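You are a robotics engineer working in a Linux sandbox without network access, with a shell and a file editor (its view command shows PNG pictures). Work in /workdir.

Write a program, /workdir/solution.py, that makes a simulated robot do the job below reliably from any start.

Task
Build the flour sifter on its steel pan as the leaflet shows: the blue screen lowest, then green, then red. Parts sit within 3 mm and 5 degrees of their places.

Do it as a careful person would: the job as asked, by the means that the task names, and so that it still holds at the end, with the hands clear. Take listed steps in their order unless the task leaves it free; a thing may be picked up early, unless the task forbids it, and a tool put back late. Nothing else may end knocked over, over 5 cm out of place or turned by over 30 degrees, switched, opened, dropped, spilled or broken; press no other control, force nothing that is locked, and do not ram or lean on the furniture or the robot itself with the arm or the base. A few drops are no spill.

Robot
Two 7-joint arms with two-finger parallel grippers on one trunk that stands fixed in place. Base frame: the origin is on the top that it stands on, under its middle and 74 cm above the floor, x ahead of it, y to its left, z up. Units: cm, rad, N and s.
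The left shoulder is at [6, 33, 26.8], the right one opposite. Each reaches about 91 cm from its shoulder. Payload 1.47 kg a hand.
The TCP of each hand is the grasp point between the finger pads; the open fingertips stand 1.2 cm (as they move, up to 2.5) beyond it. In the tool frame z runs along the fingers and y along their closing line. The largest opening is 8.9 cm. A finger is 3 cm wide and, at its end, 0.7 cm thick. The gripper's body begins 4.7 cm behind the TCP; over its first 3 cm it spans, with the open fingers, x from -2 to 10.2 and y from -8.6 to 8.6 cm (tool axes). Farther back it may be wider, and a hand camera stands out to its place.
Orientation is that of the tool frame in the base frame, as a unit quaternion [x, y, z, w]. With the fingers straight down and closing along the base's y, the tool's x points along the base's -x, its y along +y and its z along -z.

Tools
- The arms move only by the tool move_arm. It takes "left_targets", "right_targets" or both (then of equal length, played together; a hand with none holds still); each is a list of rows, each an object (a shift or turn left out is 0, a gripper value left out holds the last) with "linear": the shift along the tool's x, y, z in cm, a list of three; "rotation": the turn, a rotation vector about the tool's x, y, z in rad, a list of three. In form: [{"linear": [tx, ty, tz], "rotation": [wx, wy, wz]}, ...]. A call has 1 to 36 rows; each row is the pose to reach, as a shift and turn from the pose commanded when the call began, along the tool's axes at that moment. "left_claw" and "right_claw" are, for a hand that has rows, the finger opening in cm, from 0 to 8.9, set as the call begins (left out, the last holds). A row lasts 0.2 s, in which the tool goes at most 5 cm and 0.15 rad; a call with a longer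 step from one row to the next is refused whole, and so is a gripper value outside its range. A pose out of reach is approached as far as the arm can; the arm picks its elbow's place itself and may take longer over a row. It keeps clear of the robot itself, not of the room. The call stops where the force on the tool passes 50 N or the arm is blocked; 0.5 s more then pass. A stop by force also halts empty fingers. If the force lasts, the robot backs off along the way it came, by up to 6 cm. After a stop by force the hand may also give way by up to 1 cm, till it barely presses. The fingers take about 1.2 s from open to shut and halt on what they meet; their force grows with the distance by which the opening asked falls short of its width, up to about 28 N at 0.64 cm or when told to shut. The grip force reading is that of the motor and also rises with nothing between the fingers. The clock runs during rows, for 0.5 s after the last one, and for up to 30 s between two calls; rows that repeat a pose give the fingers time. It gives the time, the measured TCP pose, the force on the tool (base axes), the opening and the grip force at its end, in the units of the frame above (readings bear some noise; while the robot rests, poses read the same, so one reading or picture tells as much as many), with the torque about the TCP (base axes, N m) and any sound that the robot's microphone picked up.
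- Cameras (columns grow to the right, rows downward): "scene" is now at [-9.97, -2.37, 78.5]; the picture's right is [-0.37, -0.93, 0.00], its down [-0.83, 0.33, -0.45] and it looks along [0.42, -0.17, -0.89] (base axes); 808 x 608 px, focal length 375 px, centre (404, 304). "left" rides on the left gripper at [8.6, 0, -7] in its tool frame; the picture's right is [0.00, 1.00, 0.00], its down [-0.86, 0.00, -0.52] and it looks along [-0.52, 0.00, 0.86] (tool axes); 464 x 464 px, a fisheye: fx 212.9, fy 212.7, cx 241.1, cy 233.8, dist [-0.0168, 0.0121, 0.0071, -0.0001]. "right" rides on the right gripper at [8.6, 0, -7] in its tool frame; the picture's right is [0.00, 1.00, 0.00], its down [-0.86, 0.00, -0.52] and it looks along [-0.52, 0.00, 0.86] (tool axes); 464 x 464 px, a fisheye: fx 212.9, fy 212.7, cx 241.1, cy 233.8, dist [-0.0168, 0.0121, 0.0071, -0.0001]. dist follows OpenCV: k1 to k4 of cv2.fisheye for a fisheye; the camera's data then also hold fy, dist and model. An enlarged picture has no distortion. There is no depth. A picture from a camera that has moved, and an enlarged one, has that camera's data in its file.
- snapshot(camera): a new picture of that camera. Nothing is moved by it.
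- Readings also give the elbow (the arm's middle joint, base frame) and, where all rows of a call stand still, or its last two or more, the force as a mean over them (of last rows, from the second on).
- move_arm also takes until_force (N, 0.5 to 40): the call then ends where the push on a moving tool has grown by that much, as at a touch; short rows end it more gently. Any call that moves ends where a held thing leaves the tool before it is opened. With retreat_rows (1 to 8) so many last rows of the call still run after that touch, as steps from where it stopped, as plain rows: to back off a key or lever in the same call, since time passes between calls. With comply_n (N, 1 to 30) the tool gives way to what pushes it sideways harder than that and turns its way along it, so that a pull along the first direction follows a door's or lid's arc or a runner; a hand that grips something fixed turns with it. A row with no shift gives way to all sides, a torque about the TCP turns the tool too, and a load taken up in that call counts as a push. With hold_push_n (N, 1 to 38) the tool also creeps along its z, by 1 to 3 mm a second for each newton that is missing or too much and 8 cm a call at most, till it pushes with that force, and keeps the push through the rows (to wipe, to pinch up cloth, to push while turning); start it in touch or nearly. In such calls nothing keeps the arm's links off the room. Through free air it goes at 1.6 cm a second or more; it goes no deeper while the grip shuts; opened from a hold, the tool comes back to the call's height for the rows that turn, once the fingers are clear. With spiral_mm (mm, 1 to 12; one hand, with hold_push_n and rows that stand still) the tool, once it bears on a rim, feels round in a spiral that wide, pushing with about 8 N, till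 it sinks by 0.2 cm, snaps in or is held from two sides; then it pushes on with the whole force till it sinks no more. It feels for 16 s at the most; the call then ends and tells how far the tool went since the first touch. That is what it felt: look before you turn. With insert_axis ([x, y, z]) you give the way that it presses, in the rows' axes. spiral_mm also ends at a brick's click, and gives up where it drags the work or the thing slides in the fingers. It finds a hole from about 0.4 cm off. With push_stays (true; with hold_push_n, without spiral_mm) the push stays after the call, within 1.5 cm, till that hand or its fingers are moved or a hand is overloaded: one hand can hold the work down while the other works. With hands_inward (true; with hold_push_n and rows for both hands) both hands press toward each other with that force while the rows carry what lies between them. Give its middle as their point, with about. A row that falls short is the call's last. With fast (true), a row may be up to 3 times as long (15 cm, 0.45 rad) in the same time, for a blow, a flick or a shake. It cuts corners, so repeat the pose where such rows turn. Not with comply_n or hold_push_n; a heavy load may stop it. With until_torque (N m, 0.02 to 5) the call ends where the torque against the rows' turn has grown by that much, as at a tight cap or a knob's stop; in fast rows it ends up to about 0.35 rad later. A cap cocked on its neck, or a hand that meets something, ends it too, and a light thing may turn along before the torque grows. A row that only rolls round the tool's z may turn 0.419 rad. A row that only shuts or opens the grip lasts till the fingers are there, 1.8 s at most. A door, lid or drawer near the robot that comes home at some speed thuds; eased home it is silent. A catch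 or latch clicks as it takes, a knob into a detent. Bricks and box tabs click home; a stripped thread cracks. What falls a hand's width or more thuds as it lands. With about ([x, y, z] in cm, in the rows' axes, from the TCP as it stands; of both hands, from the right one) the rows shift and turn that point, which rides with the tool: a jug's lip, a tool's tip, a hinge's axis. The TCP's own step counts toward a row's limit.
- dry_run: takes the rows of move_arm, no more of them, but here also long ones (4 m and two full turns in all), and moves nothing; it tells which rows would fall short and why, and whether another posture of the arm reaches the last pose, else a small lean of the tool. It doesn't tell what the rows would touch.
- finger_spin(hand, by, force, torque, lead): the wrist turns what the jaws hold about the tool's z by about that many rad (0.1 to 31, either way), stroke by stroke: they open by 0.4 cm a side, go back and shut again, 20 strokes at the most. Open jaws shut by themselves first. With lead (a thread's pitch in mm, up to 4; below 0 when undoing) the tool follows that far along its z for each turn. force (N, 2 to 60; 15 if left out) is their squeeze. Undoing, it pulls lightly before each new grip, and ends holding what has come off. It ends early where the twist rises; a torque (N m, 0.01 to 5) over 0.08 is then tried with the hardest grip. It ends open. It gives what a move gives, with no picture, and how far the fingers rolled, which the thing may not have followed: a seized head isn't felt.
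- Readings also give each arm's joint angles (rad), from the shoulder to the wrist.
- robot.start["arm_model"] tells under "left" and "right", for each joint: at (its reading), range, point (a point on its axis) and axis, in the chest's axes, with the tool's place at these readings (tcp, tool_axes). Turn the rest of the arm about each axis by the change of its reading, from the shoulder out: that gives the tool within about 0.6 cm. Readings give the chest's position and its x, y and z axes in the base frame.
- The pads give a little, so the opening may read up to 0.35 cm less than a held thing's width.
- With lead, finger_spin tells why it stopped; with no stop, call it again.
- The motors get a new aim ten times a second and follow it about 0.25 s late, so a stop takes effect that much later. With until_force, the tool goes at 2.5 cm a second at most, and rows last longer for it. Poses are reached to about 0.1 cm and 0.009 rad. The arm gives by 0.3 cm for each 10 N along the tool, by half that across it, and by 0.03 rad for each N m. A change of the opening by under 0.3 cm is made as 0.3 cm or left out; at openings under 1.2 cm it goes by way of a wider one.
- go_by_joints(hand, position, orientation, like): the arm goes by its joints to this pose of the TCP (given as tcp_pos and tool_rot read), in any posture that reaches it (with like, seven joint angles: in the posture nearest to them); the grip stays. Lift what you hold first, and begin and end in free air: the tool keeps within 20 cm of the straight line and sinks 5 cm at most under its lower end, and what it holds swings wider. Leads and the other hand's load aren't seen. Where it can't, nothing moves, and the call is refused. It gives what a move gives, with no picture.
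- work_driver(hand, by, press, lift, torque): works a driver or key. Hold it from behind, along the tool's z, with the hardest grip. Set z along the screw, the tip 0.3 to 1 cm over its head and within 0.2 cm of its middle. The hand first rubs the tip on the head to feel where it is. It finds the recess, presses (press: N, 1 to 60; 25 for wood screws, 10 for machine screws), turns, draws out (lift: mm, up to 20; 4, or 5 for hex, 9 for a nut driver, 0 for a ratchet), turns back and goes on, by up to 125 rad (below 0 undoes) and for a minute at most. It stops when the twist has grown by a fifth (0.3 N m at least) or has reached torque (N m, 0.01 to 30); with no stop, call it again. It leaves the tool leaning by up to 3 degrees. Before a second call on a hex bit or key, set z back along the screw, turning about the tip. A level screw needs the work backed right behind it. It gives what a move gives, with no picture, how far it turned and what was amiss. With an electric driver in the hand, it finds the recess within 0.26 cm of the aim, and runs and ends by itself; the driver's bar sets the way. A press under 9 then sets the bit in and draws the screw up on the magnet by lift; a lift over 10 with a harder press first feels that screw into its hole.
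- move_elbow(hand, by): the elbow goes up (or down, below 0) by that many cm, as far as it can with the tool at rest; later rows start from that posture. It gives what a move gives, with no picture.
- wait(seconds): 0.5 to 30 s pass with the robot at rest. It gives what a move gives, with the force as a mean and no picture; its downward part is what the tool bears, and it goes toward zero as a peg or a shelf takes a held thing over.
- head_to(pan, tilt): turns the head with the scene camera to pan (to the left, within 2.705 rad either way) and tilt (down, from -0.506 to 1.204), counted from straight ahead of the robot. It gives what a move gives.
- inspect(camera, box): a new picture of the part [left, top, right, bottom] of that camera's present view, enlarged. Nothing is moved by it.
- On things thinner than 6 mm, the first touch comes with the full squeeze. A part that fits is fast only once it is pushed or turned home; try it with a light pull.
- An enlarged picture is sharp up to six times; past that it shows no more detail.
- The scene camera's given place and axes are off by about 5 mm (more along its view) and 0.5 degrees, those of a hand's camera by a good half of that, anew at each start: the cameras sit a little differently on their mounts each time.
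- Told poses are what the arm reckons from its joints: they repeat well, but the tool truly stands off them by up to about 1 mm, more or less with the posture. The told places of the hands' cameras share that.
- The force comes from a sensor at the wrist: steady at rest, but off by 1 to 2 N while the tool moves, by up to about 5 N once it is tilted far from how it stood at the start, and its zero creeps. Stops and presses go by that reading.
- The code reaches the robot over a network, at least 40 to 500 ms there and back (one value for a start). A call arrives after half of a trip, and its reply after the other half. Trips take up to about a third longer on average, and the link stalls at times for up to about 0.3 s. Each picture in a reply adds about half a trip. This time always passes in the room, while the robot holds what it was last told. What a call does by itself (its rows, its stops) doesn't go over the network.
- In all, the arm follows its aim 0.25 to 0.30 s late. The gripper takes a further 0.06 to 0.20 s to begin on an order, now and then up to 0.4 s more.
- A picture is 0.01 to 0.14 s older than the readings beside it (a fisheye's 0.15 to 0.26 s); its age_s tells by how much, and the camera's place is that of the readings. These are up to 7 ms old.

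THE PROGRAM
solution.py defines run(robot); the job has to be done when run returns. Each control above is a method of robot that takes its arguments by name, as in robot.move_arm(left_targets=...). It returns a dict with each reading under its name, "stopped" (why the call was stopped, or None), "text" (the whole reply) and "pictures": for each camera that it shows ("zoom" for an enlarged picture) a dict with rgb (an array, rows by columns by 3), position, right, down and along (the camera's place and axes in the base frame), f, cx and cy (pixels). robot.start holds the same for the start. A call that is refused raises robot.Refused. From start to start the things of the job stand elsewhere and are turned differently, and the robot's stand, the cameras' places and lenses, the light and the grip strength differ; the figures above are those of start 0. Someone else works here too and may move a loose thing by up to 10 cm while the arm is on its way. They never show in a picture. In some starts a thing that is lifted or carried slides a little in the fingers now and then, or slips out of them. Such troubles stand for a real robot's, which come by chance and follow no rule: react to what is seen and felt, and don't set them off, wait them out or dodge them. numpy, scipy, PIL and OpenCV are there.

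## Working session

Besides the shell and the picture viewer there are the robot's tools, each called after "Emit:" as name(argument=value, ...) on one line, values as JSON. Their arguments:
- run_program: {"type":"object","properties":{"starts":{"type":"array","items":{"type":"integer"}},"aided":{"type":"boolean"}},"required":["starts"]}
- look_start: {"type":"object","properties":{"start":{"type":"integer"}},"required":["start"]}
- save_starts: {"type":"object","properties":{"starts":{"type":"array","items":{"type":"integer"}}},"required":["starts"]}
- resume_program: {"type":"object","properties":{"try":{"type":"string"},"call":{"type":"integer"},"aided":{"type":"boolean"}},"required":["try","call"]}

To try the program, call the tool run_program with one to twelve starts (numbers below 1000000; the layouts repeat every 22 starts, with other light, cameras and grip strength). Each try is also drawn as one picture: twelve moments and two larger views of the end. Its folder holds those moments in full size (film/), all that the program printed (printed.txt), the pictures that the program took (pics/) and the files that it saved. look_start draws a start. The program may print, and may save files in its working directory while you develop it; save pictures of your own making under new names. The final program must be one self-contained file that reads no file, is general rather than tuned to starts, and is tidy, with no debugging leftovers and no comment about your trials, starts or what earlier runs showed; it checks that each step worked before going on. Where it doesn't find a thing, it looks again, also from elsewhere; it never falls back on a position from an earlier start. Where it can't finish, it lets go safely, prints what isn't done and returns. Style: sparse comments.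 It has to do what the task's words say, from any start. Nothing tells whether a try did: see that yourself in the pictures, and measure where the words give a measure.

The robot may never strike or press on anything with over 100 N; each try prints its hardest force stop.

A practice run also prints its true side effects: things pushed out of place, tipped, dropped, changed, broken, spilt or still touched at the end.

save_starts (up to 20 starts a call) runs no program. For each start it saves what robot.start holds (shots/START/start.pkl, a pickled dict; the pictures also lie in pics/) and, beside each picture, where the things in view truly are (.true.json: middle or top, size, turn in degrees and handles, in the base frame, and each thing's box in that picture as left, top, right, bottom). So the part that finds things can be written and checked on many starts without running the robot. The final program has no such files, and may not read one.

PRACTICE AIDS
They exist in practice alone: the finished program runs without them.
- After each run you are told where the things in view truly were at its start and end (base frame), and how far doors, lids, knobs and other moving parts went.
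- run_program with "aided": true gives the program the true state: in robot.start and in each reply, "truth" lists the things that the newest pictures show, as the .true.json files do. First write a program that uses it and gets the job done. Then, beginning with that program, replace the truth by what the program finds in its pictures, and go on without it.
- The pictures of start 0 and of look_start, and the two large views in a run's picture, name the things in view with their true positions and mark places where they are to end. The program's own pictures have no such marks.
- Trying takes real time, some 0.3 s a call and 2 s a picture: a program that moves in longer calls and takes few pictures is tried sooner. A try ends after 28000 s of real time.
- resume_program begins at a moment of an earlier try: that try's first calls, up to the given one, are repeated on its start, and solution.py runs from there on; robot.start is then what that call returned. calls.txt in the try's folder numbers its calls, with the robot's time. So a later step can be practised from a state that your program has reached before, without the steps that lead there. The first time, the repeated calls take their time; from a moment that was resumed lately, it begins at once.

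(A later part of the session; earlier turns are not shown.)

View /workdir/runs/040_start1011/film.png

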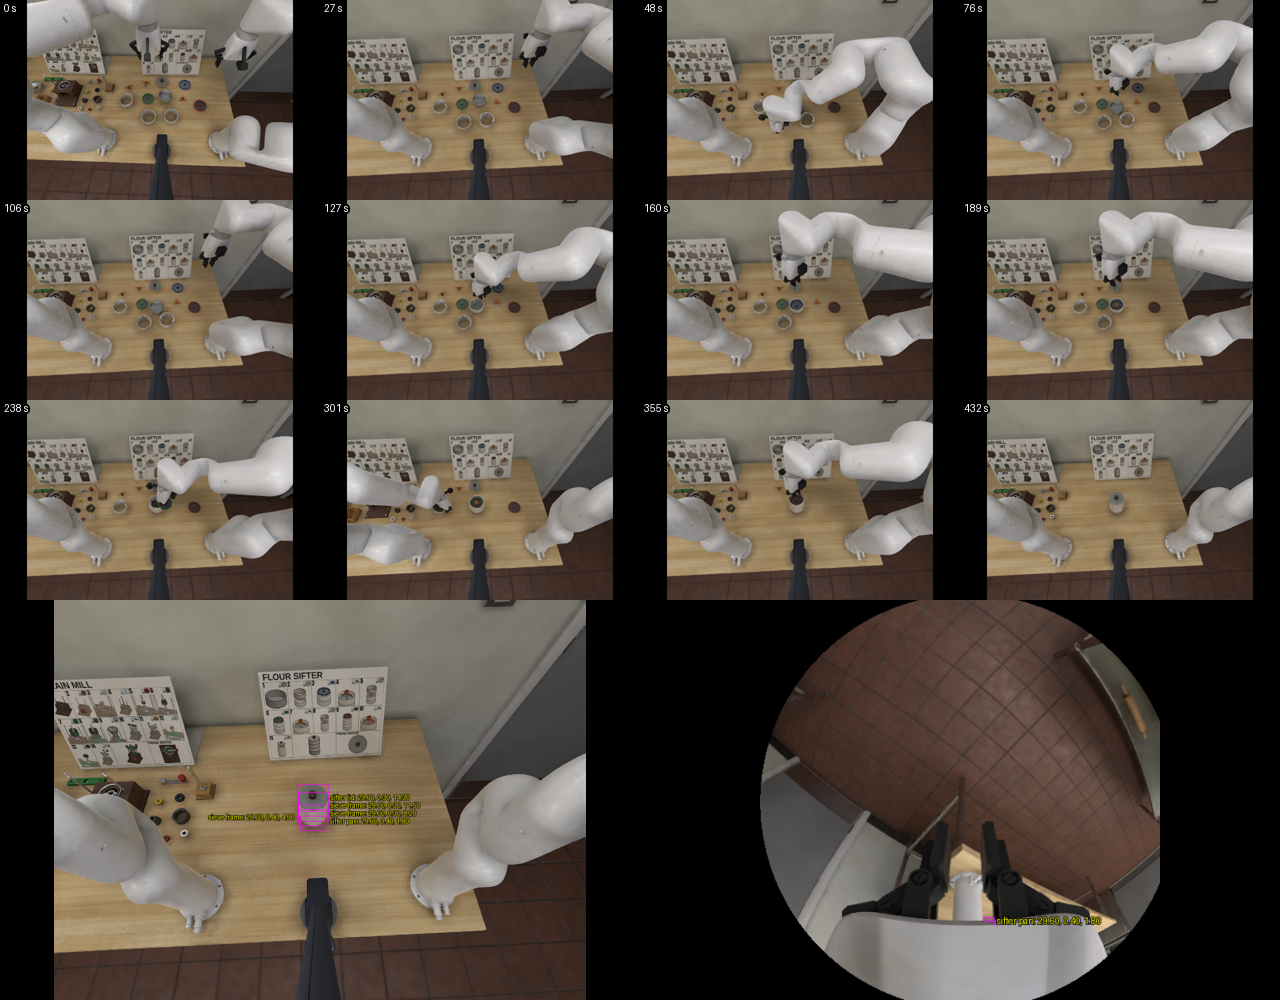

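Emit:
run_program(starts=[1001,1012,1013,1014,1015,1016,1017,1018,1019,1020,1021,1022])

```text
start 1001: the program ran to its end; ended at 370 s after 227 calls; force stops 0; side effects: none; picture: runs/042_start1001/film.png
truly, at the start (base frame, cm): sifter pan middle [27.7, 5.4, 1.8], turned 86.0 degrees; sieve frame middle [16.4, 6.5, 2.0], turned 85.0 degrees; fine screen middle [41.7, -7.5, 1.1], turned -65.0 degrees; sweeper middle [20.2, 16.6, 0.8], turned -74.0 degrees; sieve frame middle [15.9, -7.1, 2.0], turned -108.0 degrees; medium screen middle [35.5, 22.1, 1.1], turned -176.0 degrees; sweeper middle [38.9, -29.4, 0.8], turned -96.0 degrees; sieve frame middle [22.5, 33.7, 2.0], turned 15.0 degrees; coarse screen middle [28.2, -32.2, 1.1], turned 15.0 degrees; sweeper middle [19.8, -21.4, 0.8], turned 136.0 degrees; sifter lid middle [40.7, 6.0, 1.5], turned -34.0 degrees; flour sifter leaflet middle [58.5, 5.2, 13.3], turned -90.0 degrees; spindle middle [36.5, 42.8, 8.1], turned -90.0 degrees
truly, at the end (base frame, cm): sifter pan middle [27.7, 5.4, 1.8], turned 86.0 degrees; sieve frame middle [27.7, 5.4, 8.2], turned 86.0 degrees; fine screen middle [27.6, 5.4, 5.0], turned -49.0 degrees; sweeper middle [27.8, 4.7, 11.7], turned -88.0 degrees; sieve frame middle [27.7, 5.4, 4.9], turned -126.0 degrees; medium screen middle [27.6, 5.4, 8.3], turned 169.0 degrees; sweeper middle [28.1, 4.8, 5.1], turned -50.0 degrees; sieve frame middle [27.7, 5.5, 11.5], turned 57.0 degrees; coarse screen middle [27.7, 5.5, 11.6], turned 75.0 degrees; sweeper middle [26.9, 5.7, 8.4], turned 152.0 degrees; sifter lid middle [27.7, 5.4, 14.3], turned -19.0 degrees
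The sifter is built.

start 1012: the program ran to its end; ended at 351 s after 239 calls; force stops 0; side effects: none; picture: runs/042_start1012/film.png
truly, at the start (base frame, cm): sifter pan middle [36.4, -22.2, 1.8], turned -92.0 degrees; sieve frame middle [11.9, -6.0, 2.0], turned -95.0 degrees; fine screen middle [34.2, -33.4, 1.1], turned -4.0 degrees; sweeper middle [43.8, 2.6, 0.8], turned 51.0 degrees; sieve frame middle [19.4, -48.1, 2.0], turned 2.0 degrees; medium screen middle [46.1, -11.7, 1.1], turned -91.0 degrees; sweeper middle [38.8, -55.5, 0.8], turned 158.0 degrees; sieve frame middle [24.8, 1.8, 2.0], turned 161.0 degrees; coarse screen middle [31.4, -45.6, 1.1], turned -91.0 degrees; sweeper middle [22.2, -23.4, 0.8], turned 32.0 degrees; sifter lid middle [46.0, -34.2, 1.5], turned -66.0 degrees; spindle middle [41.5, 17.8, 8.1], turned -90.0 degrees; flour sifter leaflet middle [63.4, -23.0, 13.3], turned -90.0 degrees; spindle holder middle [41.5, 17.8, 1.5], turned -90.0 degrees; ring burr middle [31.8, 24.0, 1.2], turned -90.0 degrees; setting ring middle [39.5, 26.5, 0.5], turned -90.0 degrees
truly, at the end (base frame, cm): sifter pan middle [36.4, -22.2, 1.8], turned -92.0 degrees; sieve frame middle [36.4, -22.2, 8.2], turned -141.0 degrees; fine screen middle [36.3, -22.2, 5.0], turned -34.0 degrees; sweeper middle [37.0, -22.0, 8.4], turned 19.0 degrees; sieve frame middle [36.3, -22.2, 11.5], turned 31.0 degrees; medium screen middle [36.4, -22.2, 8.3], turned -91.0 degrees; sweeper middle [35.6, -22.5, 5.1], turned -158.0 degrees; sieve frame middle [36.4, -22.2, 4.9], turned 134.0 degrees; coarse screen middle [36.3, -22.2, 11.6], turned -61.0 degrees; sweeper middle [37.0, -21.8, 11.7], turned 32.0 degrees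; sifter lid middle [36.3, -22.2, 14.3], turned -51.0 degrees
Setback: the sweeper is not where it was
The sifter is built.

start 1013: the program ran to its end; ended at 377 s after 243 calls; force stops 0; side effects: none; picture: runs/042_start1013/film.png
truly, at the start (base frame, cm): sifter pan middle [41.8, 5.8, 1.8], turned -1.0 degrees; sieve frame middle [24.6, 12.0, 2.0], turned 87.0 degrees; fine screen middle [29.6, -8.1, 1.1], turned 80.0 degrees; sweeper middle [44.7, 16.9, 0.8], turned 58.0 degrees; sieve frame middle [13.5, -13.4, 2.0], turned 167.0 degrees; medium screen middle [23.1, 26.8, 1.1], turned 49.0 degrees; sweeper middle [47.4, -19.4, 0.8], turned 119.0 degrees; sieve frame middle [42.0, 30.9, 2.0], turned -154.0 degrees; coarse screen middle [31.5, -27.7, 1.1], turned -99.0 degrees; sweeper middle [28.8, 2.4, 0.8], turned 172.0 degrees; sifter lid middle [46.6, -6.7, 1.5], turned -84.0 degrees; flour sifter leaflet middle [63.4, 2.0, 13.3], turned -90.0 degrees; spindle middle [41.5, 42.8, 8.1], turned -90.0 degrees; spindle holder middle [41.5, 42.8, 1.5], turned -90.0 degrees
truly, at the end (base frame, cm): sifter pan middle [41.8, 5.8, 1.8], turned -1.0 degrees; sieve frame middle [41.9, 5.8, 11.5], turned 72.0 degrees; fine screen middle [41.8, 5.8, 5.0], turned 96.0 degrees; sweeper middle [42.1, 6.5, 11.7], turned 67.0 degrees; sieve frame middle [41.8, 5.8, 8.2], turned -147.0 degrees; medium screen middle [41.8, 5.8, 8.3], turned 19.0 degrees; sweeper middle [41.1, 5.7, 8.4], turned -167.0 degrees; sieve frame middle [41.8, 5.7, 4.9], turned 172.0 degrees; coarse screen middle [41.8, 5.8, 11.6], turned -69.0 degrees; sweeper middle [41.2, 5.9, 5.1], turned 172.0 degrees; sifter lid middle [41.8, 5.8, 14.3], turned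 -84.0 degrees
truly, parts that move: light switch rocker turns from -7 (shut) to 7 (open) degrees: 7 at the start, 7 to 7 on the way, 7 at the end
Setback: the fingers met something on the way down to the frame
The sifter is built.

start 1014: the program ran to its end; ended at 364 s after 225 calls; force stops 0; side effects: none; picture: runs/042_start1014/film.png
truly, at the start (base frame, cm): sifter pan middle [26.6, -2.1, 1.8], turned 50.0 degrees; sieve frame middle [15.4, 19.2, 2.0], turned -176.0 degrees; fine screen middle [37.2, -36.9, 1.1], turned 127.0 degrees; sweeper middle [12.7, 6.6, 0.8], turned -179.0 degrees; sieve frame middle [10.9, -8.8, 2.0], turned -5.0 degrees; medium screen middle [40.4, 2.1, 1.1], turned -137.0 degrees; sweeper middle [6.0, -20.7, 0.8], turned -167.0 degrees; sieve frame middle [34.1, 16.5, 2.0], turned -124.0 degrees; coarse screen middle [23.4, -35.5, 1.1], turned -49.0 degrees; sweeper middle [21.8, -20.8, 0.8], turned -15.0 degrees; sifter lid middle [35.7, -16.6, 1.5], turned -78.0 degrees; flour sifter leaflet middle [58.4, -8.0, 13.3], turned -90.0 degrees
truly, at the end (base frame, cm): sifter pan middle [26.6, -2.1, 1.8], turned 50.0 degrees; sieve frame middle [26.5, -2.2, 8.2], turned 169.0 degrees; fine screen middle [26.6, -2.1, 5.0], turned 172.0 degrees; sweeper middle [25.8, -1.9, 5.1], turned 167.0 degrees; sieve frame middle [26.6, -2.1, 4.9], turned -5.0 degrees; medium screen middle [26.5, -2.2, 8.3], turned -137.0 degrees; sweeper middle [25.8, -1.9, 11.7], turned 164.0 degrees; sieve frame middle [26.5, -2.1, 11.5], turned -140.0 degrees; coarse screen middle [26.5, -2.1, 11.6], turned -8.0 degrees; sweeper middle [27.3, -2.1, 8.4], turned 5.0 degrees; sifter lid middle [26.5, -2.2, 14.3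], turned -63.0 degrees
The sifter is built.

start 1015: the program ran to its end; ended at 389 s after 235 calls; force stops 0; side effects: none; picture: runs/042_start1015/film.png
truly, at the start (base frame, cm): sifter pan middle [45.2, -18.5, 1.8], turned 12.0 degrees; sieve frame middle [25.8, 14.3, 2.0], turned 84.0 degrees; fine screen middle [19.2, 2.5, 1.1], turned 116.0 degrees; sweeper middle [36.3, 23.3, 0.8], turned 60.0 degrees; sieve frame middle [32.7, 2.5, 2.0], turned 161.0 degrees; medium screen middle [59.1, 27.9, 1.1], turned 100.0 degrees; sweeper middle [33.3, -11.2, 0.8], turned -7.0 degrees; sieve frame middle [24.8, 32.0, 2.0], turned -63.0 degrees; coarse screen middle [21.2, -16.5, 1.1], turned 61.0 degrees; sweeper middle [42.4, 14.1, 0.8], turned -105.0 degrees; sifter lid middle [46.9, 2.0, 1.5], turned 163.0 degrees; flour sifter leaflet middle [63.7, 0.3, 13.3], turned -90.0 degrees; spindle middle [41.5, 42.8, 8.1], turned -90.0 degrees
truly, at the end (base frame, cm): sifter pan middle [45.2, -18.5, 1.8], turned 12.0 degrees; sieve frame middle [45.2, -18.4, 8.2], turned 70.0 degrees; fine screen middle [45.1, -18.4, 5.0], turned 85.0 degrees; sweeper middle [45.9, -18.1, 11.7], turned 30.0 degrees; sieve frame middle [45.2, -18.4, 4.9], turned 130.0 degrees; medium screen middle [45.2, -18.4, 8.3], turned -20.0 degrees; sweeper middle [45.9, -18.5, 5.1], turned -6.0 degrees; sieve frame middle [45.2, -18.4, 11.5], turned -64.0 degrees; coarse screen middle [45.2, -18.5, 11.6], turned 46.0 degrees; sweeper middle [44.8, -19.1, 8.4], turned -119.0 degrees; sifter lid middle [45.2, -18.4, 14.3], turned 148.0 degrees
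Setback: the frame is not where it was
The sifter is built.

start 1016: the program ran to its end; ended at 363 s after 241 calls; force stops 0; side effects: none; picture: runs/042_start1016/film.png
truly, at the start (base frame, cm): sifter pan middle [14.2, 5.9, 1.8], turned -72.0 degrees; sieve frame middle [15.4, 21.5, 2.0], turned 49.0 degrees; fine screen middle [29.0, -6.1, 1.1], turned -105.0 degrees; sweeper middle [42.4, 19.2, 0.8], turned 164.0 degrees; sieve frame middle [11.8, -10.7, 2.0], turned -165.0 degrees; medium screen middle [30.9, 18.7, 1.1], turned 57.0 degrees; sweeper middle [41.3, -15.5, 0.8], turned -169.0 degrees; sieve frame middle [29.7, 33.1, 2.0], turned -102.0 degrees; coarse screen middle [26.7, -17.7, 1.1], turned -82.0 degrees; sweeper middle [35.2, 4.8, 0.8], turned 135.0 degrees; sifter lid middle [43.5, -5.0, 1.5], turned -90.0 degrees; flour sifter leaflet middle [58.4, 2.0, 13.3], turned -90.0 degrees; light switch rocker middle [68.4, -50.0, 45.3], turned to 7.0 degrees (shut -7.0, open 7.0); spindle middle [36.5, 42.8, 8.1], turned -90.0 degrees
truly, at the end (base frame, cm): sifter pan middle [14.2, 5.9, 1.8], turned -72.0 degrees; sieve frame middle [14.3, 5.9, 8.2], turned 53.0 degrees; fine screen middle [14.2, 5.9, 5.0], turned -120.0 degrees; sweeper middle [13.7, 6.4, 11.7], turned 134.0 degrees; sieve frame middle [14.2, 5.9, 4.9], turned -163.0 degrees; medium screen middle [14.3, 5.9, 8.3], turned 73.0 degrees; sweeper middle [13.8, 5.3, 8.4], turned -123.0 degrees; sieve frame middle [14.2, 5.9, 11.5], turned -57.0 degrees; coarse screen middle [14.2, 5.8, 11.6], turned -82.0 degrees; sweeper middle [14.0, 6.6, 5.1], turned 105.0 degrees; sifter lid middle [14.2, 5.9, 14.3], turned -120.0 degrees
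truly, parts that move: light switch rocker turns from -7 (shut) to 7 (open) degrees: 7 at the start, 7 to 7 on the way, 7 at the end
Setback: the frame is not between the fingers
The sifter is built.

start 1017: the program ran to its end; ended at 340 s after 225 calls; force stops 0; side effects: none; picture: runs/042_start1017/film.png
truly, at the start (base frame, cm): sifter pan middle [36.5, -4.9, 1.8], turned -94.0 degrees; sieve frame middle [21.3, 3.1, 2.0], turned 151.0 degrees; fine screen middle [28.9, -19.3, 1.1], turned -74.0 degrees; sweeper middle [33.6, 5.6, 0.8], turned 148.0 degrees; sieve frame middle [15.4, -11.9, 2.0], turned -57.0 degrees; medium screen middle [52.4, 28.9, 1.1], turned 120.0 degrees; sweeper middle [49.5, -30.4, 0.8], turned -156.0 degrees; sieve frame middle [31.3, 17.5, 2.0], turned 105.0 degrees; coarse screen middle [34.0, -32.1, 1.1], turned -64.0 degrees; sweeper middle [42.2, 9.5, 0.8], turned 90.0 degrees; sifter lid middle [48.5, -10.0, 1.5], turned -90.0 degrees; flour sifter leaflet middle [64.0, -1.8, 13.3], turned -89.0 degrees; light switch rocker middle [73.4, -55.0, 45.3], turned to 7.0 degrees (shut -7.0, open 7.0)
truly, at the end (base frame, cm): sifter pan middle [36.4, -4.9, 1.8], turned -95.0 degrees; sieve frame middle [36.5, -4.9, 4.9], turned 139.0 degrees; fine screen middle [36.5, -4.9, 5.0], turned -59.0 degrees; sweeper middle [36.1, -4.3, 11.7], turned 128.0 degrees; sieve frame middle [36.5, -4.9, 8.2], turned -72.0 degrees; medium screen middle [36.5, -4.9, 8.3], turned 85.0 degrees; sweeper middle [36.0, -5.5, 5.1], turned -127.0 degrees; sieve frame middle [36.4, -4.9, 11.5], turned 91.0 degrees; coarse screen middle [36.5, -4.8, 11.6], turned -18.0 degrees; sweeper middle [37.0, -4.4, 8.4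], turned 45.0 degrees; sifter lid middle [36.5, -4.9, 14.3], turned 4.0 degrees
truly, parts that move: light switch rocker turns from -7 (shut) to 7 (open) degrees: 7 at the start, 7 to 7 on the way, 7 at the end
The sifter is built.

start 1018: the program ran to its end; ended at 351 s after 219 calls; force stops 0; side effects: none; picture: runs/042_start1018/film.png
truly, at the start (base frame, cm): sifter pan middle [27.6, 3.0, 1.8], turned 89.0 degrees; sieve frame middle [10.0, 10.3, 2.0], turned -101.0 degrees; fine screen middle [28.7, -8.1, 1.1], turned -99.0 degrees; sweeper middle [48.2, 32.3, 0.8], turned -166.0 degrees; sieve frame middle [13.7, -4.8, 2.0], turned -149.0 degrees; medium screen middle [32.5, 16.2, 1.1], turned -114.0 degrees; sweeper middle [36.5, -26.6, 0.8], turned 169.0 degrees; sieve frame middle [21.6, 35.4, 2.0], turned 78.0 degrees; coarse screen middle [12.4, -20.6, 1.1], turned -41.0 degrees; sweeper middle [22.3, 20.2, 0.8], turned -11.0 degrees; sifter lid middle [42.9, 0.1, 1.5], turned -98.0 degrees; flour sifter leaflet middle [58.5, 1.8, 13.3], turned -90.0 degrees
truly, at the end (base frame, cm): sifter pan middle [27.5, 3.0, 1.8], turned 89.0 degrees; sieve frame middle [27.6, 3.0, 4.9], turned -114.0 degrees; fine screen middle [27.7, 3.0, 5.0], turned -111.0 degrees; sweeper middle [26.9, 3.2, 11.7], turned 166.0 degrees; sieve frame middle [27.6, 3.0, 8.2], turned -148.0 degrees; medium screen middle [27.6, 3.0, 8.3], turned -114.0 degrees; sweeper middle [27.0, 2.7, 5.1], turned -152.0 degrees; sieve frame middle [27.6, 2.9, 11.5], turned 108.0 degrees; coarse screen middle [27.6, 3.0, 11.6], turned -41.0 degrees; sweeper middle [28.3, 2.7, 8.4], turned -26.0 degrees; sifter lid middle [27.6, 3.0, 14.3], turned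 -99.0 degrees
The sifter is built.

start 1019: the program ran to its end; ended at 340 s after 225 calls; force stops 0; side effects: none; picture: runs/042_start1019/film.png
truly, at the start (base frame, cm): sifter pan middle [35.1, 2.3, 1.8], turned -83.0 degrees; sieve frame middle [21.3, 12.5, 2.0], turned -64.0 degrees; fine screen middle [35.5, -9.9, 1.1], turned -94.0 degrees; sweeper middle [11.4, 15.3, 0.8], turned -179.0 degrees; sieve frame middle [13.8, -3.8, 2.0], turned 171.0 degrees; medium screen middle [35.7, 15.7, 1.1], turned -62.0 degrees; sweeper middle [41.0, -20.0, 0.8], turned 139.0 degrees; sieve frame middle [49.6, 32.4, 2.0], turned -175.0 degrees; coarse screen middle [29.1, -27.5, 1.1], turned -14.0 degrees; sweeper middle [46.0, 18.6, 0.8], turned -87.0 degrees; sifter lid middle [48.5, -5.0, 1.5], turned -90.0 degrees; light switch rocker middle [73.4, -50.0, 45.3], turned to 7.0 degrees (shut -7.0, open 7.0); flour sifter leaflet middle [64.2, 1.1, 13.3], turned -90.0 degrees; spindle middle [41.5, 42.8, 8.1], turned -90.0 degrees
truly, at the end (base frame, cm): sifter pan middle [35.1, 2.3, 1.8], turned -83.0 degrees; sieve frame middle [35.1, 2.3, 8.2], turned -110.0 degrees; fine screen middle [35.1, 2.2, 5.0], turned -93.0 degrees; sweeper middle [34.4, 2.4, 11.7], turned 167.0 degrees; sieve frame middle [35.2, 2.2, 4.9], turned 150.0 degrees; medium screen middle [35.1, 2.4, 8.3], turned -62.0 degrees; sweeper middle [34.4, 2.6, 5.1], turned 154.0 degrees; sieve frame middle [35.1, 2.3, 11.5], turned 171.0 degrees; coarse screen middle [35.1, 2.2, 11.6], turned 16.0 degrees; sweeper middle [35.1, 1.7, 8.4], turned -86.0 degrees; sifter lid middle [35.1, 2.3, 14.3], turned -90.0 degrees
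truly, parts that move: light switch rocker turns from -7 (shut) to 7 (open) degrees: 7 at the start, 7 to 7 on the way, 7 at the end
The sifter is built.

start 1020: the program ran to its end; ended at 333 s after 227 calls; force stops 0; side effects: none; picture: runs/042_start1020/film.png
truly, at the start (base frame, cm): sifter pan middle [31.1, 1.7, 1.8], turned -178.0 degrees; sieve frame middle [12.2, 10.2, 2.0], turned -108.0 degrees; fine screen middle [32.0, -10.4, 1.1], turned -99.0 degrees; sweeper middle [49.5, 31.3, 0.8], turned 11.0 degrees; sieve frame middle [13.5, -4.0, 2.0], turned -118.0 degrees; medium screen middle [27.7, 15.5, 1.1], turned -82.0 degrees; sweeper middle [32.4, -24.9, 0.8], turned 172.0 degrees; sieve frame middle [19.9, 27.8, 2.0], turned -177.0 degrees; coarse screen middle [10.8, -17.9, 1.1], turned -94.0 degrees; sweeper middle [39.9, 14.2, 0.8], turned 166.0 degrees; sifter lid middle [43.5, -5.0, 1.5], turned -90.0 degrees; flour sifter leaflet middle [58.4, 2.0, 13.3], turned -90.0 degrees
truly, at the end (base frame, cm): sifter pan middle [31.1, 1.7, 1.8], turned -178.0 degrees; sieve frame middle [31.1, 1.7, 4.9], turned -128.0 degrees; fine screen middle [31.1, 1.8, 5.0], turned -99.0 degrees; sweeper middle [31.8, 1.6, 11.7], turned -19.0 degrees; sieve frame middle [31.1, 1.7, 8.2], turned -130.0 degrees; medium screen middle [31.1, 1.8, 8.3], turned -82.0 degrees; sweeper middle [30.4, 1.5, 5.1], turned -158.0 degrees; sieve frame middle [31.1, 1.7, 11.5], turned -178.0 degrees; coarse screen middle [31.1, 1.8, 11.6], turned -94.0 degrees; sweeper middle [30.4, 2.1, 8.4], turned 151.0 degrees; sifter lid middle [31.1, 1.7, 14.3], turned -90.0 degrees
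The sifter is built.

start 1021: the program ran to its end; ended at 368 s after 241 calls; force stops 0; side effects: none; picture: runs/042_start1021/film.png
truly, at the start (base frame, cm): sifter pan middle [35.2, -4.0, 1.8], turned -88.0 degrees; sieve frame middle [21.3, 0.8, 2.0], turned -154.0 degrees; fine screen middle [47.4, -26.3, 1.1], turned -180.0 degrees; sweeper middle [46.0, 26.1, 0.8], turned -96.0 degrees; sieve frame middle [20.7, -11.5, 2.0], turned 85.0 degrees; medium screen middle [35.1, 13.9, 1.1], turned -98.0 degrees; sweeper middle [32.5, -14.5, 0.8], turned -58.0 degrees; sieve frame middle [23.2, 26.5, 2.0], turned 97.0 degrees; coarse screen middle [27.7, -35.8, 1.1], turned -70.0 degrees; sweeper middle [47.2, 11.0, 0.8], turned -140.0 degrees; sifter lid middle [46.6, -6.0, 1.5], turned 177.0 degrees; flour sifter leaflet middle [63.4, -3.0, 13.3], turned -90.0 degrees; light switch rocker middle [73.4, -55.0, 45.3], turned to 7.0 degrees (shut -7.0, open 7.0)
truly, at the end (base frame, cm): sifter pan middle [35.2, -4.0, 1.8], turned -88.0 degrees; sieve frame middle [35.2, -4.0, 4.9], turned -166.0 degrees; fine screen middle [35.2, -3.9, 5.0], turned -180.0 degrees; sweeper middle [35.0, -4.5, 8.4], turned -117.0 degrees; sieve frame middle [35.3, -4.0, 8.2], turned 97.0 degrees; medium screen middle [35.3, -3.9, 8.3], turned -98.0 degrees; sweeper middle [35.5, -3.4, 11.7], turned 62.0 degrees; sieve frame middle [35.2, -4.0, 11.5], turned 110.0 degrees; coarse screen middle [35.2, -4.0, 11.6], turned -25.0 degrees; sweeper middle [34.5, -4.2, 5.1], turned -156.0 degrees; sifter lid middle [35.2, -4.0, 14.3], turned -168.0 degrees
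truly, parts that move: light switch rocker turns from -7 (shut) to 7 (open) degrees: 7 at the start, 7 to 7 on the way, 7 at the end
Setback: the sweeper is not between the fingers
The sifter is built.

start 1022: the program ran to its end; ended at 376 s after 227 calls; force stops 0; side effects: none; picture: runs/042_start1022/film.png
truly, at the start (base frame, cm): sifter pan middle [26.6, 6.0, 1.8], turned -48.0 degrees; sieve frame middle [5.8, 16.5, 2.0], turned -24.0 degrees; fine screen middle [27.5, -13.4, 1.1], turned -63.0 degrees; sweeper middle [18.9, 18.5, 0.8], turned 26.0 degrees; sieve frame middle [12.8, -11.7, 2.0], turned -2.0 degrees; medium screen middle [40.8, 13.6, 1.1], turned -147.0 degrees; sweeper middle [37.9, -19.6, 0.8], turned -179.0 degrees; sieve frame middle [39.4, 29.9, 2.0], turned 94.0 degrees; coarse screen middle [29.1, -27.2, 1.1], turned 174.0 degrees; sweeper middle [13.6, -1.7, 0.8], turned -167.0 degrees; sifter lid middle [43.5, -5.0, 1.5], turned -90.0 degrees; flour sifter leaflet middle [58.4, 2.0, 13.3], turned -90.0 degrees; light switch rocker middle [68.4, -50.0, 45.3], turned to 7.0 degrees (shut -7.0, open 7.0)
truly, at the end (base frame, cm): sifter pan middle [26.6, 6.0, 1.8], turned -48.0 degrees; sieve frame middle [26.6, 6.0, 8.2], turned -24.0 degrees; fine screen middle [26.7, 6.0, 5.0], turned -48.0 degrees; sieve frame middle [26.7, 6.0, 4.9], turned -3.0 degrees; medium screen middle [26.6, 6.0, 8.3], turned -148.0 degrees; sweeper middle [26.0, 5.6, 5.1], turned -150.0 degrees; sieve frame middle [26.6, 6.0, 11.5], turned 43.0 degrees; coarse screen middle [26.6, 6.0, 11.6], turned -141.0 degrees; sifter lid middle [26.6, 6.0, 14.3], turned -75.0 degrees
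truly, parts that move: light switch rocker turns from -7 (shut) to 7 (open) degrees: 7 at the start, 7 to 7 on the way, 7 at the end
The sifter is built.
```

Emit:
run_program(starts=[1023,1024,1025,1026,1027,1028,1029,1030,1031,1032,1033,1034])

```text
start 1023: the program ran to its end; ended at 359 s after 225 calls; force stops 0; side effects: none; picture: runs/043_start1023/film.png
truly, at the start (base frame, cm): sifter pan middle [27.7, 5.4, 1.8], turned 86.0 degrees; sieve frame middle [16.4, 6.5, 2.0], turned 85.0 degrees; fine screen middle [41.7, -7.5, 1.1], turned -65.0 degrees; sweeper middle [20.2, 16.6, 0.8], turned -74.0 degrees; sieve frame middle [15.9, -7.1, 2.0], turned -108.0 degrees; medium screen middle [35.5, 22.1, 1.1], turned -176.0 degrees; sweeper middle [38.9, -29.4, 0.8], turned -96.0 degrees; sieve frame middle [22.5, 33.7, 2.0], turned 15.0 degrees; coarse screen middle [28.2, -32.2, 1.1], turned 15.0 degrees; sweeper middle [19.8, -21.4, 0.8], turned 136.0 degrees; sifter lid middle [40.7, 6.0, 1.5], turned -34.0 degrees; flour sifter leaflet middle [58.5, 5.2, 13.3], turned -90.0 degrees; spindle middle [36.5, 42.8, 8.1], turned -90.0 degrees
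truly, at the end (base frame, cm): sifter pan middle [27.6, 5.4, 1.8], turned 85.0 degrees; sieve frame middle [27.6, 5.4, 8.2], turned 86.0 degrees; fine screen middle [27.6, 5.5, 5.0], turned -79.0 degrees; sweeper middle [27.6, 4.8, 11.7], turned -88.0 degrees; sieve frame middle [27.6, 5.5, 4.9], turned -126.0 degrees; medium screen middle [27.6, 5.4, 8.3], turned 169.0 degrees; sweeper middle [27.5, 4.7, 5.1], turned -95.0 degrees; sieve frame middle [27.6, 5.5, 11.5], turned 58.0 degrees; coarse screen middle [27.6, 5.6, 11.6], turned 60.0 degrees; sweeper middle [27.0, 5.8, 8.4], turned 152.0 degrees; sifter lid middle [27.6, 5.5, 14.3], turned -19.0 degrees
The sifter is built.

start 1024: the program ran to its end; ended at 386 s after 249 calls; force stops 0; side effects: none; picture: runs/043_start1024/film.png
truly, at the start (base frame, cm): sifter pan middle [32.4, 0.2, 1.8], turned 3.0 degrees; sieve frame middle [17.5, 12.2, 2.0], turned 135.0 degrees; fine screen middle [31.5, -18.0, 1.1], turned -77.0 degrees; sweeper middle [47.8, 12.0, 0.8], turned -110.0 degrees; sieve frame middle [10.5, -16.6, 2.0], turned 79.0 degrees; medium screen middle [37.2, 18.9, 1.1], turned 161.0 degrees; sweeper middle [46.3, -21.1, 0.8], turned 131.0 degrees; sieve frame middle [24.1, 29.6, 2.0], turned 141.0 degrees; coarse screen middle [32.9, -37.9, 1.1], turned 91.0 degrees; sweeper middle [16.3, -2.1, 0.8], turned 35.0 degrees; sifter lid middle [46.7, -3.9, 1.5], turned -98.0 degrees; flour sifter leaflet middle [63.4, -3.0, 13.3], turned -90.0 degrees; spindle middle [41.5, 37.8, 8.1], turned -90.0 degrees
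truly, at the end (base frame, cm): sifter pan middle [32.4, 0.2, 1.8], turned 3.0 degrees; sieve frame middle [32.4, 0.2, 4.9], turned 124.0 degrees; fine screen middle [32.4, 0.2, 5.0], turned -61.0 degrees; sweeper middle [32.2, -0.5, 11.7], turned -110.0 degrees; sieve frame middle [32.4, 0.1, 8.2], turned 111.0 degrees; medium screen middle [32.5, 0.1, 8.3], turned 145.0 degrees; sweeper middle [32.0, 0.7, 8.4], turned 131.0 degrees; sieve frame middle [32.5, 0.1, 11.5], turned 172.0 degrees; coarse screen middle [32.4, 0.2, 11.6], turned 121.0 degrees; sweeper middle [33.1, 0.4, 5.1], turned 21.0 degrees; sifter lid middle [32.4, 0.2, 14.3], turned -98.0 degrees
Setback: the red screen is not where it was
The sifter is built.

start 1025: the program ran to its end; ended at 365 s after 225 calls; force stops 0; side effects: none; picture: runs/043_start1025/film.png
truly, at the start (base frame, cm): sifter pan middle [26.7, -1.6, 1.8], turned 94.0 degrees; sieve frame middle [25.9, 10.9, 2.0], turned 52.0 degrees; fine screen middle [54.8, -34.1, 1.1], turned 62.0 degrees; sweeper middle [43.4, 29.0, 0.8], turned 36.0 degrees; sieve frame middle [12.0, -5.6, 2.0], turned -108.0 degrees; medium screen middle [40.0, 9.2, 1.1], turned -58.0 degrees; sweeper middle [20.2, -26.9, 0.8], turned 47.0 degrees; sieve frame middle [11.3, 10.9, 2.0], turned -87.0 degrees; coarse screen middle [41.9, -33.8, 1.1], turned -14.0 degrees; sweeper middle [30.1, 25.5, 0.8], turned 143.0 degrees; sifter lid middle [39.2, -19.8, 1.5], turned -100.0 degrees; flour sifter leaflet middle [63.4, -3.0, 13.3], turned -90.0 degrees; light switch rocker middle [73.4, -55.0, 45.3], turned to 7.0 degrees (shut -7.0, open 7.0)
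truly, at the end (base frame, cm): sifter pan middle [26.7, -1.7, 1.8], turned 94.0 degrees; sieve frame middle [26.8, -1.6, 8.2], turned 53.0 degrees; fine screen middle [26.8, -1.6, 5.0], turned 121.0 degrees; sweeper middle [27.4, -1.2, 8.4], turned 36.0 degrees; sieve frame middle [26.8, -1.6, 11.5], turned -139.0 degrees; medium screen middle [26.8, -1.6, 8.3], turned -73.0 degrees; sweeper middle [27.2, -1.1, 11.7], turned 47.0 degrees; sieve frame middle [26.7, -1.6, 4.9], turned -104.0 degrees; coarse screen middle [26.7, -1.7, 11.6], turned 48.0 degrees; sweeper middle [26.7, -0.8, 5.1], turned 98.0 degrees; sifter lid middle [26.7, -1.7, 14.3], turned -69.0 degrees
truly, parts that move: light switch rocker turns from -7 (shut) to 7 (open) degrees: 7 at the start, 7 to 7 on the way, 7 at the end
The sifter is built.

start 1026: the program ran to its end; ended at 382 s after 223 calls; force stops 0; side effects: none; picture: runs/043_start1026/film.png
truly, at the start (base frame, cm): sifter pan middle [29.4, 2.4, 1.8], turned 178.0 degrees; sieve frame middle [15.3, 13.1, 2.0], turned -152.0 degrees; fine screen middle [30.1, -12.9, 1.1], turned -106.0 degrees; sweeper middle [42.4, 20.6, 0.8], turned 34.0 degrees; sieve frame middle [15.5, -3.5, 2.0], turned -172.0 degrees; medium screen middle [27.9, 14.7, 1.1], turned -96.0 degrees; sweeper middle [45.6, -27.8, 0.8], turned 67.0 degrees; sieve frame middle [21.1, 30.2, 2.0], turned -152.0 degrees; coarse screen middle [12.9, -16.5, 1.1], turned -61.0 degrees; sweeper middle [39.8, 11.1, 0.8], turned -62.0 degrees; sifter lid middle [43.5, -5.0, 1.5], turned -90.0 degrees; flour sifter leaflet middle [58.4, 2.0, 13.3], turned -90.0 degrees; spindle middle [36.5, 42.8, 8.1], turned -90.0 degrees
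truly, at the end (base frame, cm): sifter pan middle [29.4, 2.4, 1.8], turned 178.0 degrees; sieve frame middle [29.5, 2.3, 8.2], turned -151.0 degrees; fine screen middle [29.5, 2.4, 5.0], turned -106.0 degrees; sweeper middle [30.0, 2.8, 11.7], turned 28.0 degrees; sieve frame middle [29.4, 2.3, 4.9], turned -171.0 degrees; medium screen middle [29.5, 2.3, 8.3], turned -96.0 degrees; sweeper middle [29.3, 3.1, 5.1], turned 97.0 degrees; sieve frame middle [29.4, 2.4, 11.5], turned -152.0 degrees; coarse screen middle [29.4, 2.4, 11.6], turned -48.0 degrees; sweeper middle [29.8, 1.7, 8.4], turned -63.0 degrees; sifter lid middle [29.3, 2.4, 14.3], turned -90.0 degrees
The sifter is built.

start 1027: the program ran to its end; ended at 434 s after 260 calls; force stops 0; side effects: none; picture: runs/043_start1027/film.png
truly, at the start (base frame, cm): sifter pan middle [34.1, -3.1, 1.8], turned -92.0 degrees; sieve frame middle [21.0, 10.0, 2.0], turned 113.0 degrees; fine screen middle [33.9, -19.8, 1.1], turned -31.0 degrees; sweeper middle [19.6, 25.7, 0.8], turned 166.0 degrees; sieve frame middle [17.8, -12.0, 2.0], turned 69.0 degrees; medium screen middle [37.6, 10.6, 1.1], turned -79.0 degrees; sweeper middle [15.2, -25.1, 0.8], turned -163.0 degrees; sieve frame middle [38.9, 25.4, 2.0], turned -169.0 degrees; coarse screen middle [36.2, -34.6, 1.1], turned -99.0 degrees; sweeper middle [47.3, 3.3, 0.8], turned -93.0 degrees; sifter lid middle [47.5, -8.4, 1.5], turned -86.0 degrees; flour sifter leaflet middle [63.9, -3.0, 13.3], turned -89.0 degrees
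truly, at the end (base frame, cm): sifter pan middle [34.1, -3.1, 1.8], turned -92.0 degrees; sieve frame middle [34.1, -3.2, 4.9], turned 104.0 degrees; fine screen middle [34.1, -3.2, 5.0], turned -13.0 degrees; sweeper middle [33.4, -2.9, 11.7], turned 164.0 degrees; sieve frame middle [34.0, -3.2, 8.2], turned 74.0 degrees; medium screen middle [34.1, -3.2, 8.3], turned -79.0 degrees; sweeper middle [33.4, -3.4, 8.4], turned -163.0 degrees; sieve frame middle [34.1, -3.2, 11.5], turned 147.0 degrees; coarse screen middle [34.1, -3.1, 11.6], turned -56.0 degrees; sweeper middle [34.0, -3.9, 5.1], turned -93.0 degrees; sifter lid middle [34.1, -3.2, 14.3], turned -85.0 degrees
Setback: the frame is not seen upright in the fingers
The sifter is built.

start 1028: the program ran to its end; ended at 371 s after 239 calls; force stops 0; side effects: none; picture: runs/043_start1028/film.png
truly, at the start (base frame, cm): sifter pan middle [35.0, -13.0, 1.8], turned -90.0 degrees; sieve frame middle [19.3, -0.7, 2.0], turned -81.0 degrees; fine screen middle [22.6, -16.1, 1.1], turned 19.0 degrees; sweeper middle [53.6, 14.6, 0.8], turned 80.0 degrees; sieve frame middle [40.3, -43.8, 2.0], turned -136.0 degrees; medium screen middle [45.5, -9.4, 1.1], turned -10.0 degrees; sweeper middle [37.0, -24.4, 0.8], turned 160.0 degrees; sieve frame middle [24.0, 14.4, 2.0], turned 81.0 degrees; coarse screen middle [24.0, -33.9, 1.1], turned 15.0 degrees; sweeper middle [47.6, 2.1, 0.8], turned -72.0 degrees; sifter lid middle [48.2, -20.6, 1.5], turned -91.0 degrees; flour sifter leaflet middle [63.4, -13.0, 13.3], turned -90.0 degrees; spindle middle [41.5, 27.8, 8.1], turned -90.0 degrees
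truly, at the end (base frame, cm): sifter pan middle [35.0, -13.0, 1.8], turned -90.0 degrees; sieve frame middle [35.0, -12.9, 4.9], turned -110.0 degrees; fine screen middle [34.9, -12.9, 5.0], turned 19.0 degrees; sweeper middle [34.8, -12.3, 8.4], turned 110.0 degrees; sieve frame middle [35.0, -13.0, 8.2], turned -89.0 degrees; medium screen middle [35.0, -13.0, 8.3], turned -25.0 degrees; sweeper middle [34.3, -12.5, 11.7], turned 145.0 degrees; sieve frame middle [34.9, -13.0, 11.5], turned 54.0 degrees; coarse screen middle [34.9, -12.9, 11.6], turned 45.0 degrees; sweeper middle [35.2, -13.6, 5.1], turned -71.0 degrees; sifter lid middle [34.9, -13.0, 14.3], turned -92.0 degrees
Setback: the frame is not between the fingers
The sifter is built.

start 1029: the program ran to its end; ended at 315 s after 221 calls; force stops 0; side effects: none; picture: runs/043_start1029/film.png
truly, at the start (base frame, cm): sifter pan middle [29.6, 1.9, 1.8], turned -82.0 degrees; sieve frame middle [11.2, 11.3, 2.0], turned 164.0 degrees; fine screen middle [45.1, -26.1, 1.1], turned 16.0 degrees; sweeper middle [36.8, 26.3, 0.8], turned 119.0 degrees; sieve frame middle [19.4, -11.8, 2.0], turned -134.0 degrees; medium screen middle [28.2, 15.6, 1.1], turned -120.0 degrees; sweeper middle [19.3, -0.2, 0.8], turned 127.0 degrees; sieve frame middle [25.4, 29.0, 2.0], turned -85.0 degrees; coarse screen middle [40.5, -13.4, 1.1], turned -158.0 degrees; sweeper middle [48.7, 33.3, 0.8], turned 127.0 degrees; sifter lid middle [41.8, 2.3, 1.5], turned -21.0 degrees; flour sifter leaflet middle [59.1, 1.9, 13.3], turned -89.0 degrees; spindle middle [36.5, 42.8, 8.1], turned -90.0 degrees; spindle holder middle [36.5, 42.8, 1.5], turned -90.0 degrees
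truly, at the end (base frame, cm): sifter pan middle [29.6, 2.0, 1.8], turned -82.0 degrees; sieve frame middle [29.6, 1.9, 4.9], turned 140.0 degrees; fine screen middle [29.6, 1.9, 5.0], turned 61.0 degrees; sweeper middle [29.6, 2.7, 5.1], turned 90.0 degrees; sieve frame middle [29.6, 1.9, 8.2], turned -120.0 degrees; medium screen middle [29.6, 1.9, 8.3], turned -120.0 degrees; sweeper middle [29.0, 1.5, 11.7], turned -144.0 degrees; sieve frame middle [29.6, 1.9, 11.5], turned -145.0 degrees; coarse screen middle [29.6, 1.9, 11.6], turned -158.0 degrees; sweeper middle [29.5, 2.6, 8.4], turned 98.0 degrees; sifter lid middle [29.6, 2.0, 14.3], turned -21.0 degrees
The sifter is built.

start 1030: the program ran to its end; ended at 357 s after 227 calls; force stops 0; side effects: none; picture: runs/043_start1030/film.png
truly, at the start (base frame, cm): sifter pan middle [35.2, -17.6, 1.8], turned -63.0 degrees; sieve frame middle [23.0, 1.9, 2.0], turned -121.0 degrees; fine screen middle [42.7, -31.5, 1.1], turned -83.0 degrees; sweeper middle [34.5, 6.1, 0.8], turned -131.0 degrees; sieve frame middle [11.3, -15.0, 2.0], turned -72.0 degrees; medium screen middle [23.2, -13.1, 1.1], turned 7.0 degrees; sweeper middle [42.8, -44.4, 0.8], turned -129.0 degrees; sieve frame middle [46.9, 17.2, 2.0], turned 87.0 degrees; coarse screen middle [26.7, -33.5, 1.1], turned 6.0 degrees; sweeper middle [40.0, -5.1, 0.8], turned 170.0 degrees; sifter lid middle [48.2, -19.4, 1.5], turned -92.0 degrees; flour sifter leaflet middle [64.4, -10.2, 13.3], turned -89.0 degrees; spindle middle [41.5, 27.8, 8.1], turned -90.0 degrees; spindle holder middle [41.5, 27.8, 1.5], turned -90.0 degrees
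truly, at the end (base frame, cm): sifter pan middle [35.2, -17.6, 1.8], turned -63.0 degrees; sieve frame middle [35.2, -17.6, 4.9], turned -132.0 degrees; fine screen middle [35.2, -17.5, 5.0], turned -54.0 degrees; sweeper middle [34.6, -18.0, 11.7], turned -147.0 degrees; sieve frame middle [35.2, -17.6, 8.2], turned -58.0 degrees; medium screen middle [35.2, -17.6, 8.3], turned 7.0 degrees; sweeper middle [35.3, -18.3, 5.1], turned -83.0 degrees; sieve frame middle [35.2, -17.5, 11.5], turned 52.0 degrees; coarse screen middle [35.2, -17.6, 11.6], turned 36.0 degrees; sweeper middle [34.4, -17.5, 8.4], turned 170.0 degrees; sifter lid middle [35.2, -17.6, 14.3], turned -106.0 degrees
The sifter is built.

start 1031: the program ran to its end; ended at 373 s after 225 calls; force stops 0; side effects: none; picture: runs/043_start1031/film.png
truly, at the start (base frame, cm): sifter pan middle [28.7, -0.2, 1.8], turned -93.0 degrees; sieve frame middle [19.2, 18.5, 2.0], turned -3.0 degrees; fine screen middle [28.0, -12.2, 1.1], turned -77.0 degrees; sweeper middle [46.2, 32.2, 0.8], turned -102.0 degrees; sieve frame middle [12.3, 0.0, 2.0], turned -169.0 degrees; medium screen middle [30.5, 11.8, 1.1], turned 179.0 degrees; sweeper middle [15.9, -20.8, 0.8], turned 82.0 degrees; sieve frame middle [25.3, 29.8, 2.0], turned 179.0 degrees; coarse screen middle [35.4, -25.1, 1.1], turned 33.0 degrees; sweeper middle [43.0, 10.7, 0.8], turned -38.0 degrees; sifter lid middle [43.5, -5.0, 1.5], turned -90.0 degrees; flour sifter leaflet middle [58.4, 2.0, 13.3], turned -90.0 degrees
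truly, at the end (base frame, cm): sifter pan middle [28.7, -0.2, 1.8], turned -93.0 degrees; sieve frame middle [28.8, -0.2, 11.5], turned -2.0 degrees; fine screen middle [28.8, -0.1, 5.0], turned -77.0 degrees; sweeper middle [28.2, -0.5, 5.1], turned -147.0 degrees; sieve frame middle [28.8, -0.2, 4.9], turned 178.0 degrees; medium screen middle [28.8, -0.2, 8.3], turned 179.0 degrees; sieve frame middle [28.8, -0.2, 8.2], turned 179.0 degrees; coarse screen middle [28.7, -0.2, 11.6], turned 63.0 degrees; sweeper middle [29.4, -0.6, 8.4], turned -39.0 degrees; sifter lid middle [28.8, -0.1, 14.3], turned -90.0 degrees
The sifter is built.

start 1032: the program ran to its end; ended at 442 s after 245 calls; force stops 0; side effects: none; picture: runs/043_start1032/film.png
truly, at the start (base frame, cm): sifter pan middle [31.3, 0.7, 1.8], turned 2.0 degrees; sieve frame middle [13.8, 9.7, 2.0], turned 166.0 degrees; fine screen middle [38.5, -10.5, 1.1], turned -90.0 degrees; sweeper middle [55.8, 31.6, 0.8], turned -16.0 degrees; sieve frame middle [27.2, -13.4, 2.0], turned -167.0 degrees; medium screen middle [34.1, 15.2, 1.1], turned -87.0 degrees; sweeper middle [53.1, -30.6, 0.8], turned -151.0 degrees; sieve frame middle [33.0, 27.3, 2.0], turned -165.0 degrees; coarse screen middle [32.1, -28.9, 1.1], turned -102.0 degrees; sweeper middle [41.2, 5.2, 0.8], turned 165.0 degrees; sifter lid middle [48.5, -5.0, 1.5], turned -90.0 degrees; flour sifter leaflet middle [63.4, 2.0, 13.3], turned -90.0 degrees; light switch rocker middle [73.4, -50.0, 45.3], turned to 7.0 degrees (shut -7.0, open 7.0); spindle middle [41.5, 42.8, 8.1], turned -90.0 degrees
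truly, at the end (base frame, cm): sifter pan middle [31.3, 0.7, 1.8], turned 2.0 degrees; sieve frame middle [31.3, 0.7, 4.9], turned 152.0 degrees; fine screen middle [31.2, 0.7, 5.0], turned -32.0 degrees; sweeper middle [30.9, 0.1, 11.7], turned -120.0 degrees; sieve frame middle [31.3, 0.7, 8.2], turned -163.0 degrees; medium screen middle [31.3, 0.6, 8.3], turned -117.0 degrees; sweeper middle [30.7, 0.1, 8.4], turned -130.0 degrees; sieve frame middle [31.3, 0.6, 11.5], turned 167.0 degrees; coarse screen middle [31.3, 0.7, 11.6], turned -76.0 degrees; sweeper middle [30.5, 0.9, 5.1], turned 165.0 degrees; sifter lid middle [31.3, 0.7, 14.3], turned -90.0 degrees
truly, parts that move: light switch rocker turns from -7 (shut) to 7 (open) degrees: 7 at the start, 7 to 7 on the way, 7 at the end
Setback: the green screen is not between the fingers
The sifter is built.

start 1033: the program ran to its end; ended at 385 s after 229 calls; force stops 0; side effects: none; picture: runs/043_start1033/film.png
truly, at the start (base frame, cm): sifter pan middle [34.6, -1.4, 1.8], turned -93.0 degrees; sieve frame middle [19.7, 8.5, 2.0], turned -16.0 degrees; fine screen middle [45.7, -15.3, 1.1], turned -73.0 degrees; sweeper middle [46.7, 12.0, 0.8], turned -62.0 degrees; sieve frame middle [20.7, -5.3, 2.0], turned 164.0 degrees; medium screen middle [33.6, 10.1, 1.1], turned -75.0 degrees; sweeper middle [34.7, -13.2, 0.8], turned 2.0 degrees; sieve frame middle [30.9, 24.1, 2.0], turned 144.0 degrees; coarse screen middle [29.4, -24.5, 1.1], turned -103.0 degrees; sweeper middle [42.2, 25.1, 0.8], turned 88.0 degrees; sifter lid middle [47.9, 1.2, 1.5], turned 94.0 degrees; spindle middle [41.5, 37.8, 8.1], turned -90.0 degrees; flour sifter leaflet middle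 [64.2, -4.8, 13.3], turned -89.0 degrees; spindle holder middle [41.5, 37.8, 1.5], turned -90.0 degrees; bush middle [25.5, 41.5, 0.9], turned -90.0 degrees; ring burr middle [31.8, 44.0, 1.2], turned -90.0 degrees
truly, at the end (base frame, cm): sifter pan middle [34.6, -1.4, 1.8], turned -93.0 degrees; sieve frame middle [34.7, -1.4, 8.2], turned -29.0 degrees; fine screen middle [34.6, -1.4, 5.0], turned -58.0 degrees; sweeper middle [35.0, -2.0, 11.7], turned -62.0 degrees; sieve frame middle [34.7, -1.5, 4.9], turned 170.0 degrees; medium screen middle [34.6, -1.4, 8.3], turned -75.0 degrees; sweeper middle [35.3, -1.6, 5.1], turned -13.0 degrees; sieve frame middle [34.7, -1.5, 11.5], turned 115.0 degrees; coarse screen middle [34.6, -1.4, 11.6], turned -87.0 degrees; sweeper middle [34.9, -0.7, 8.4], turned 72.0 degrees; sifter lid middle [34.7, -1.4, 14.3], turned 94.0 degrees
The sifter is built.

start 1034: the program ran to its end; ended at 350 s after 226 calls; force stops 0; side effects: none; picture: runs/043_start1034/film.png
truly, at the start (base frame, cm): sifter pan middle [36.4, -22.3, 1.8], turned -92.0 degrees; sieve frame middle [11.9, -6.0, 2.0], turned -95.0 degrees; fine screen middle [34.2, -33.4, 1.1], turned -4.0 degrees; sweeper middle [43.8, 2.6, 0.8], turned 51.0 degrees; sieve frame middle [19.4, -48.2, 2.0], turned 2.0 degrees; medium screen middle [46.1, -11.7, 1.1], turned -91.0 degrees; sweeper middle [38.8, -55.5, 0.8], turned 158.0 degrees; sieve frame middle [24.8, 1.8, 2.0], turned 161.0 degrees; coarse screen middle [31.4, -45.6, 1.1], turned -91.0 degrees; sweeper middle [22.2, -23.4, 0.8], turned 32.0 degrees; sifter lid middle [46.0, -34.3, 1.5], turned -66.0 degrees; spindle middle [41.5, 17.8, 8.1], turned -90.0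 degrees; flour sifter leaflet middle [63.4, -23.0, 13.3], turned -90.0 degrees; spindle holder middle [41.5, 17.8, 1.5], turned -90.0 degrees; bush middle [25.5, 21.5, 0.9], turned -90.0 degrees; ring burr middle [31.8, 24.0, 1.2], turned -90.0 degrees
truly, at the end (base frame, cm): sifter pan middle [36.4, -22.3, 1.8], turned -92.0 degrees; sieve frame middle [36.4, -22.3, 8.2], turned -141.0 degrees; fine screen middle [36.3, -22.3, 5.0], turned -34.0 degrees; sweeper middle [37.0, -21.9, 8.4], turned 35.0 degrees; sieve frame middle [36.5, -22.3, 11.5], turned 31.0 degrees; medium screen middle [36.4, -22.3, 8.3], turned -91.0 degrees; sweeper middle [35.6, -22.6, 5.1], turned -158.0 degrees; sieve frame middle [36.4, -22.3, 4.9], turned 129.0 degrees; coarse screen middle [36.5, -22.2, 11.6], turned -61.0 degrees; sweeper middle [37.0, -21.7, 11.7], turned 48.0 degrees; sifter lid middle [36.5, -22.3, 14.3], turned -51.0 degrees
The sifter is built.
```

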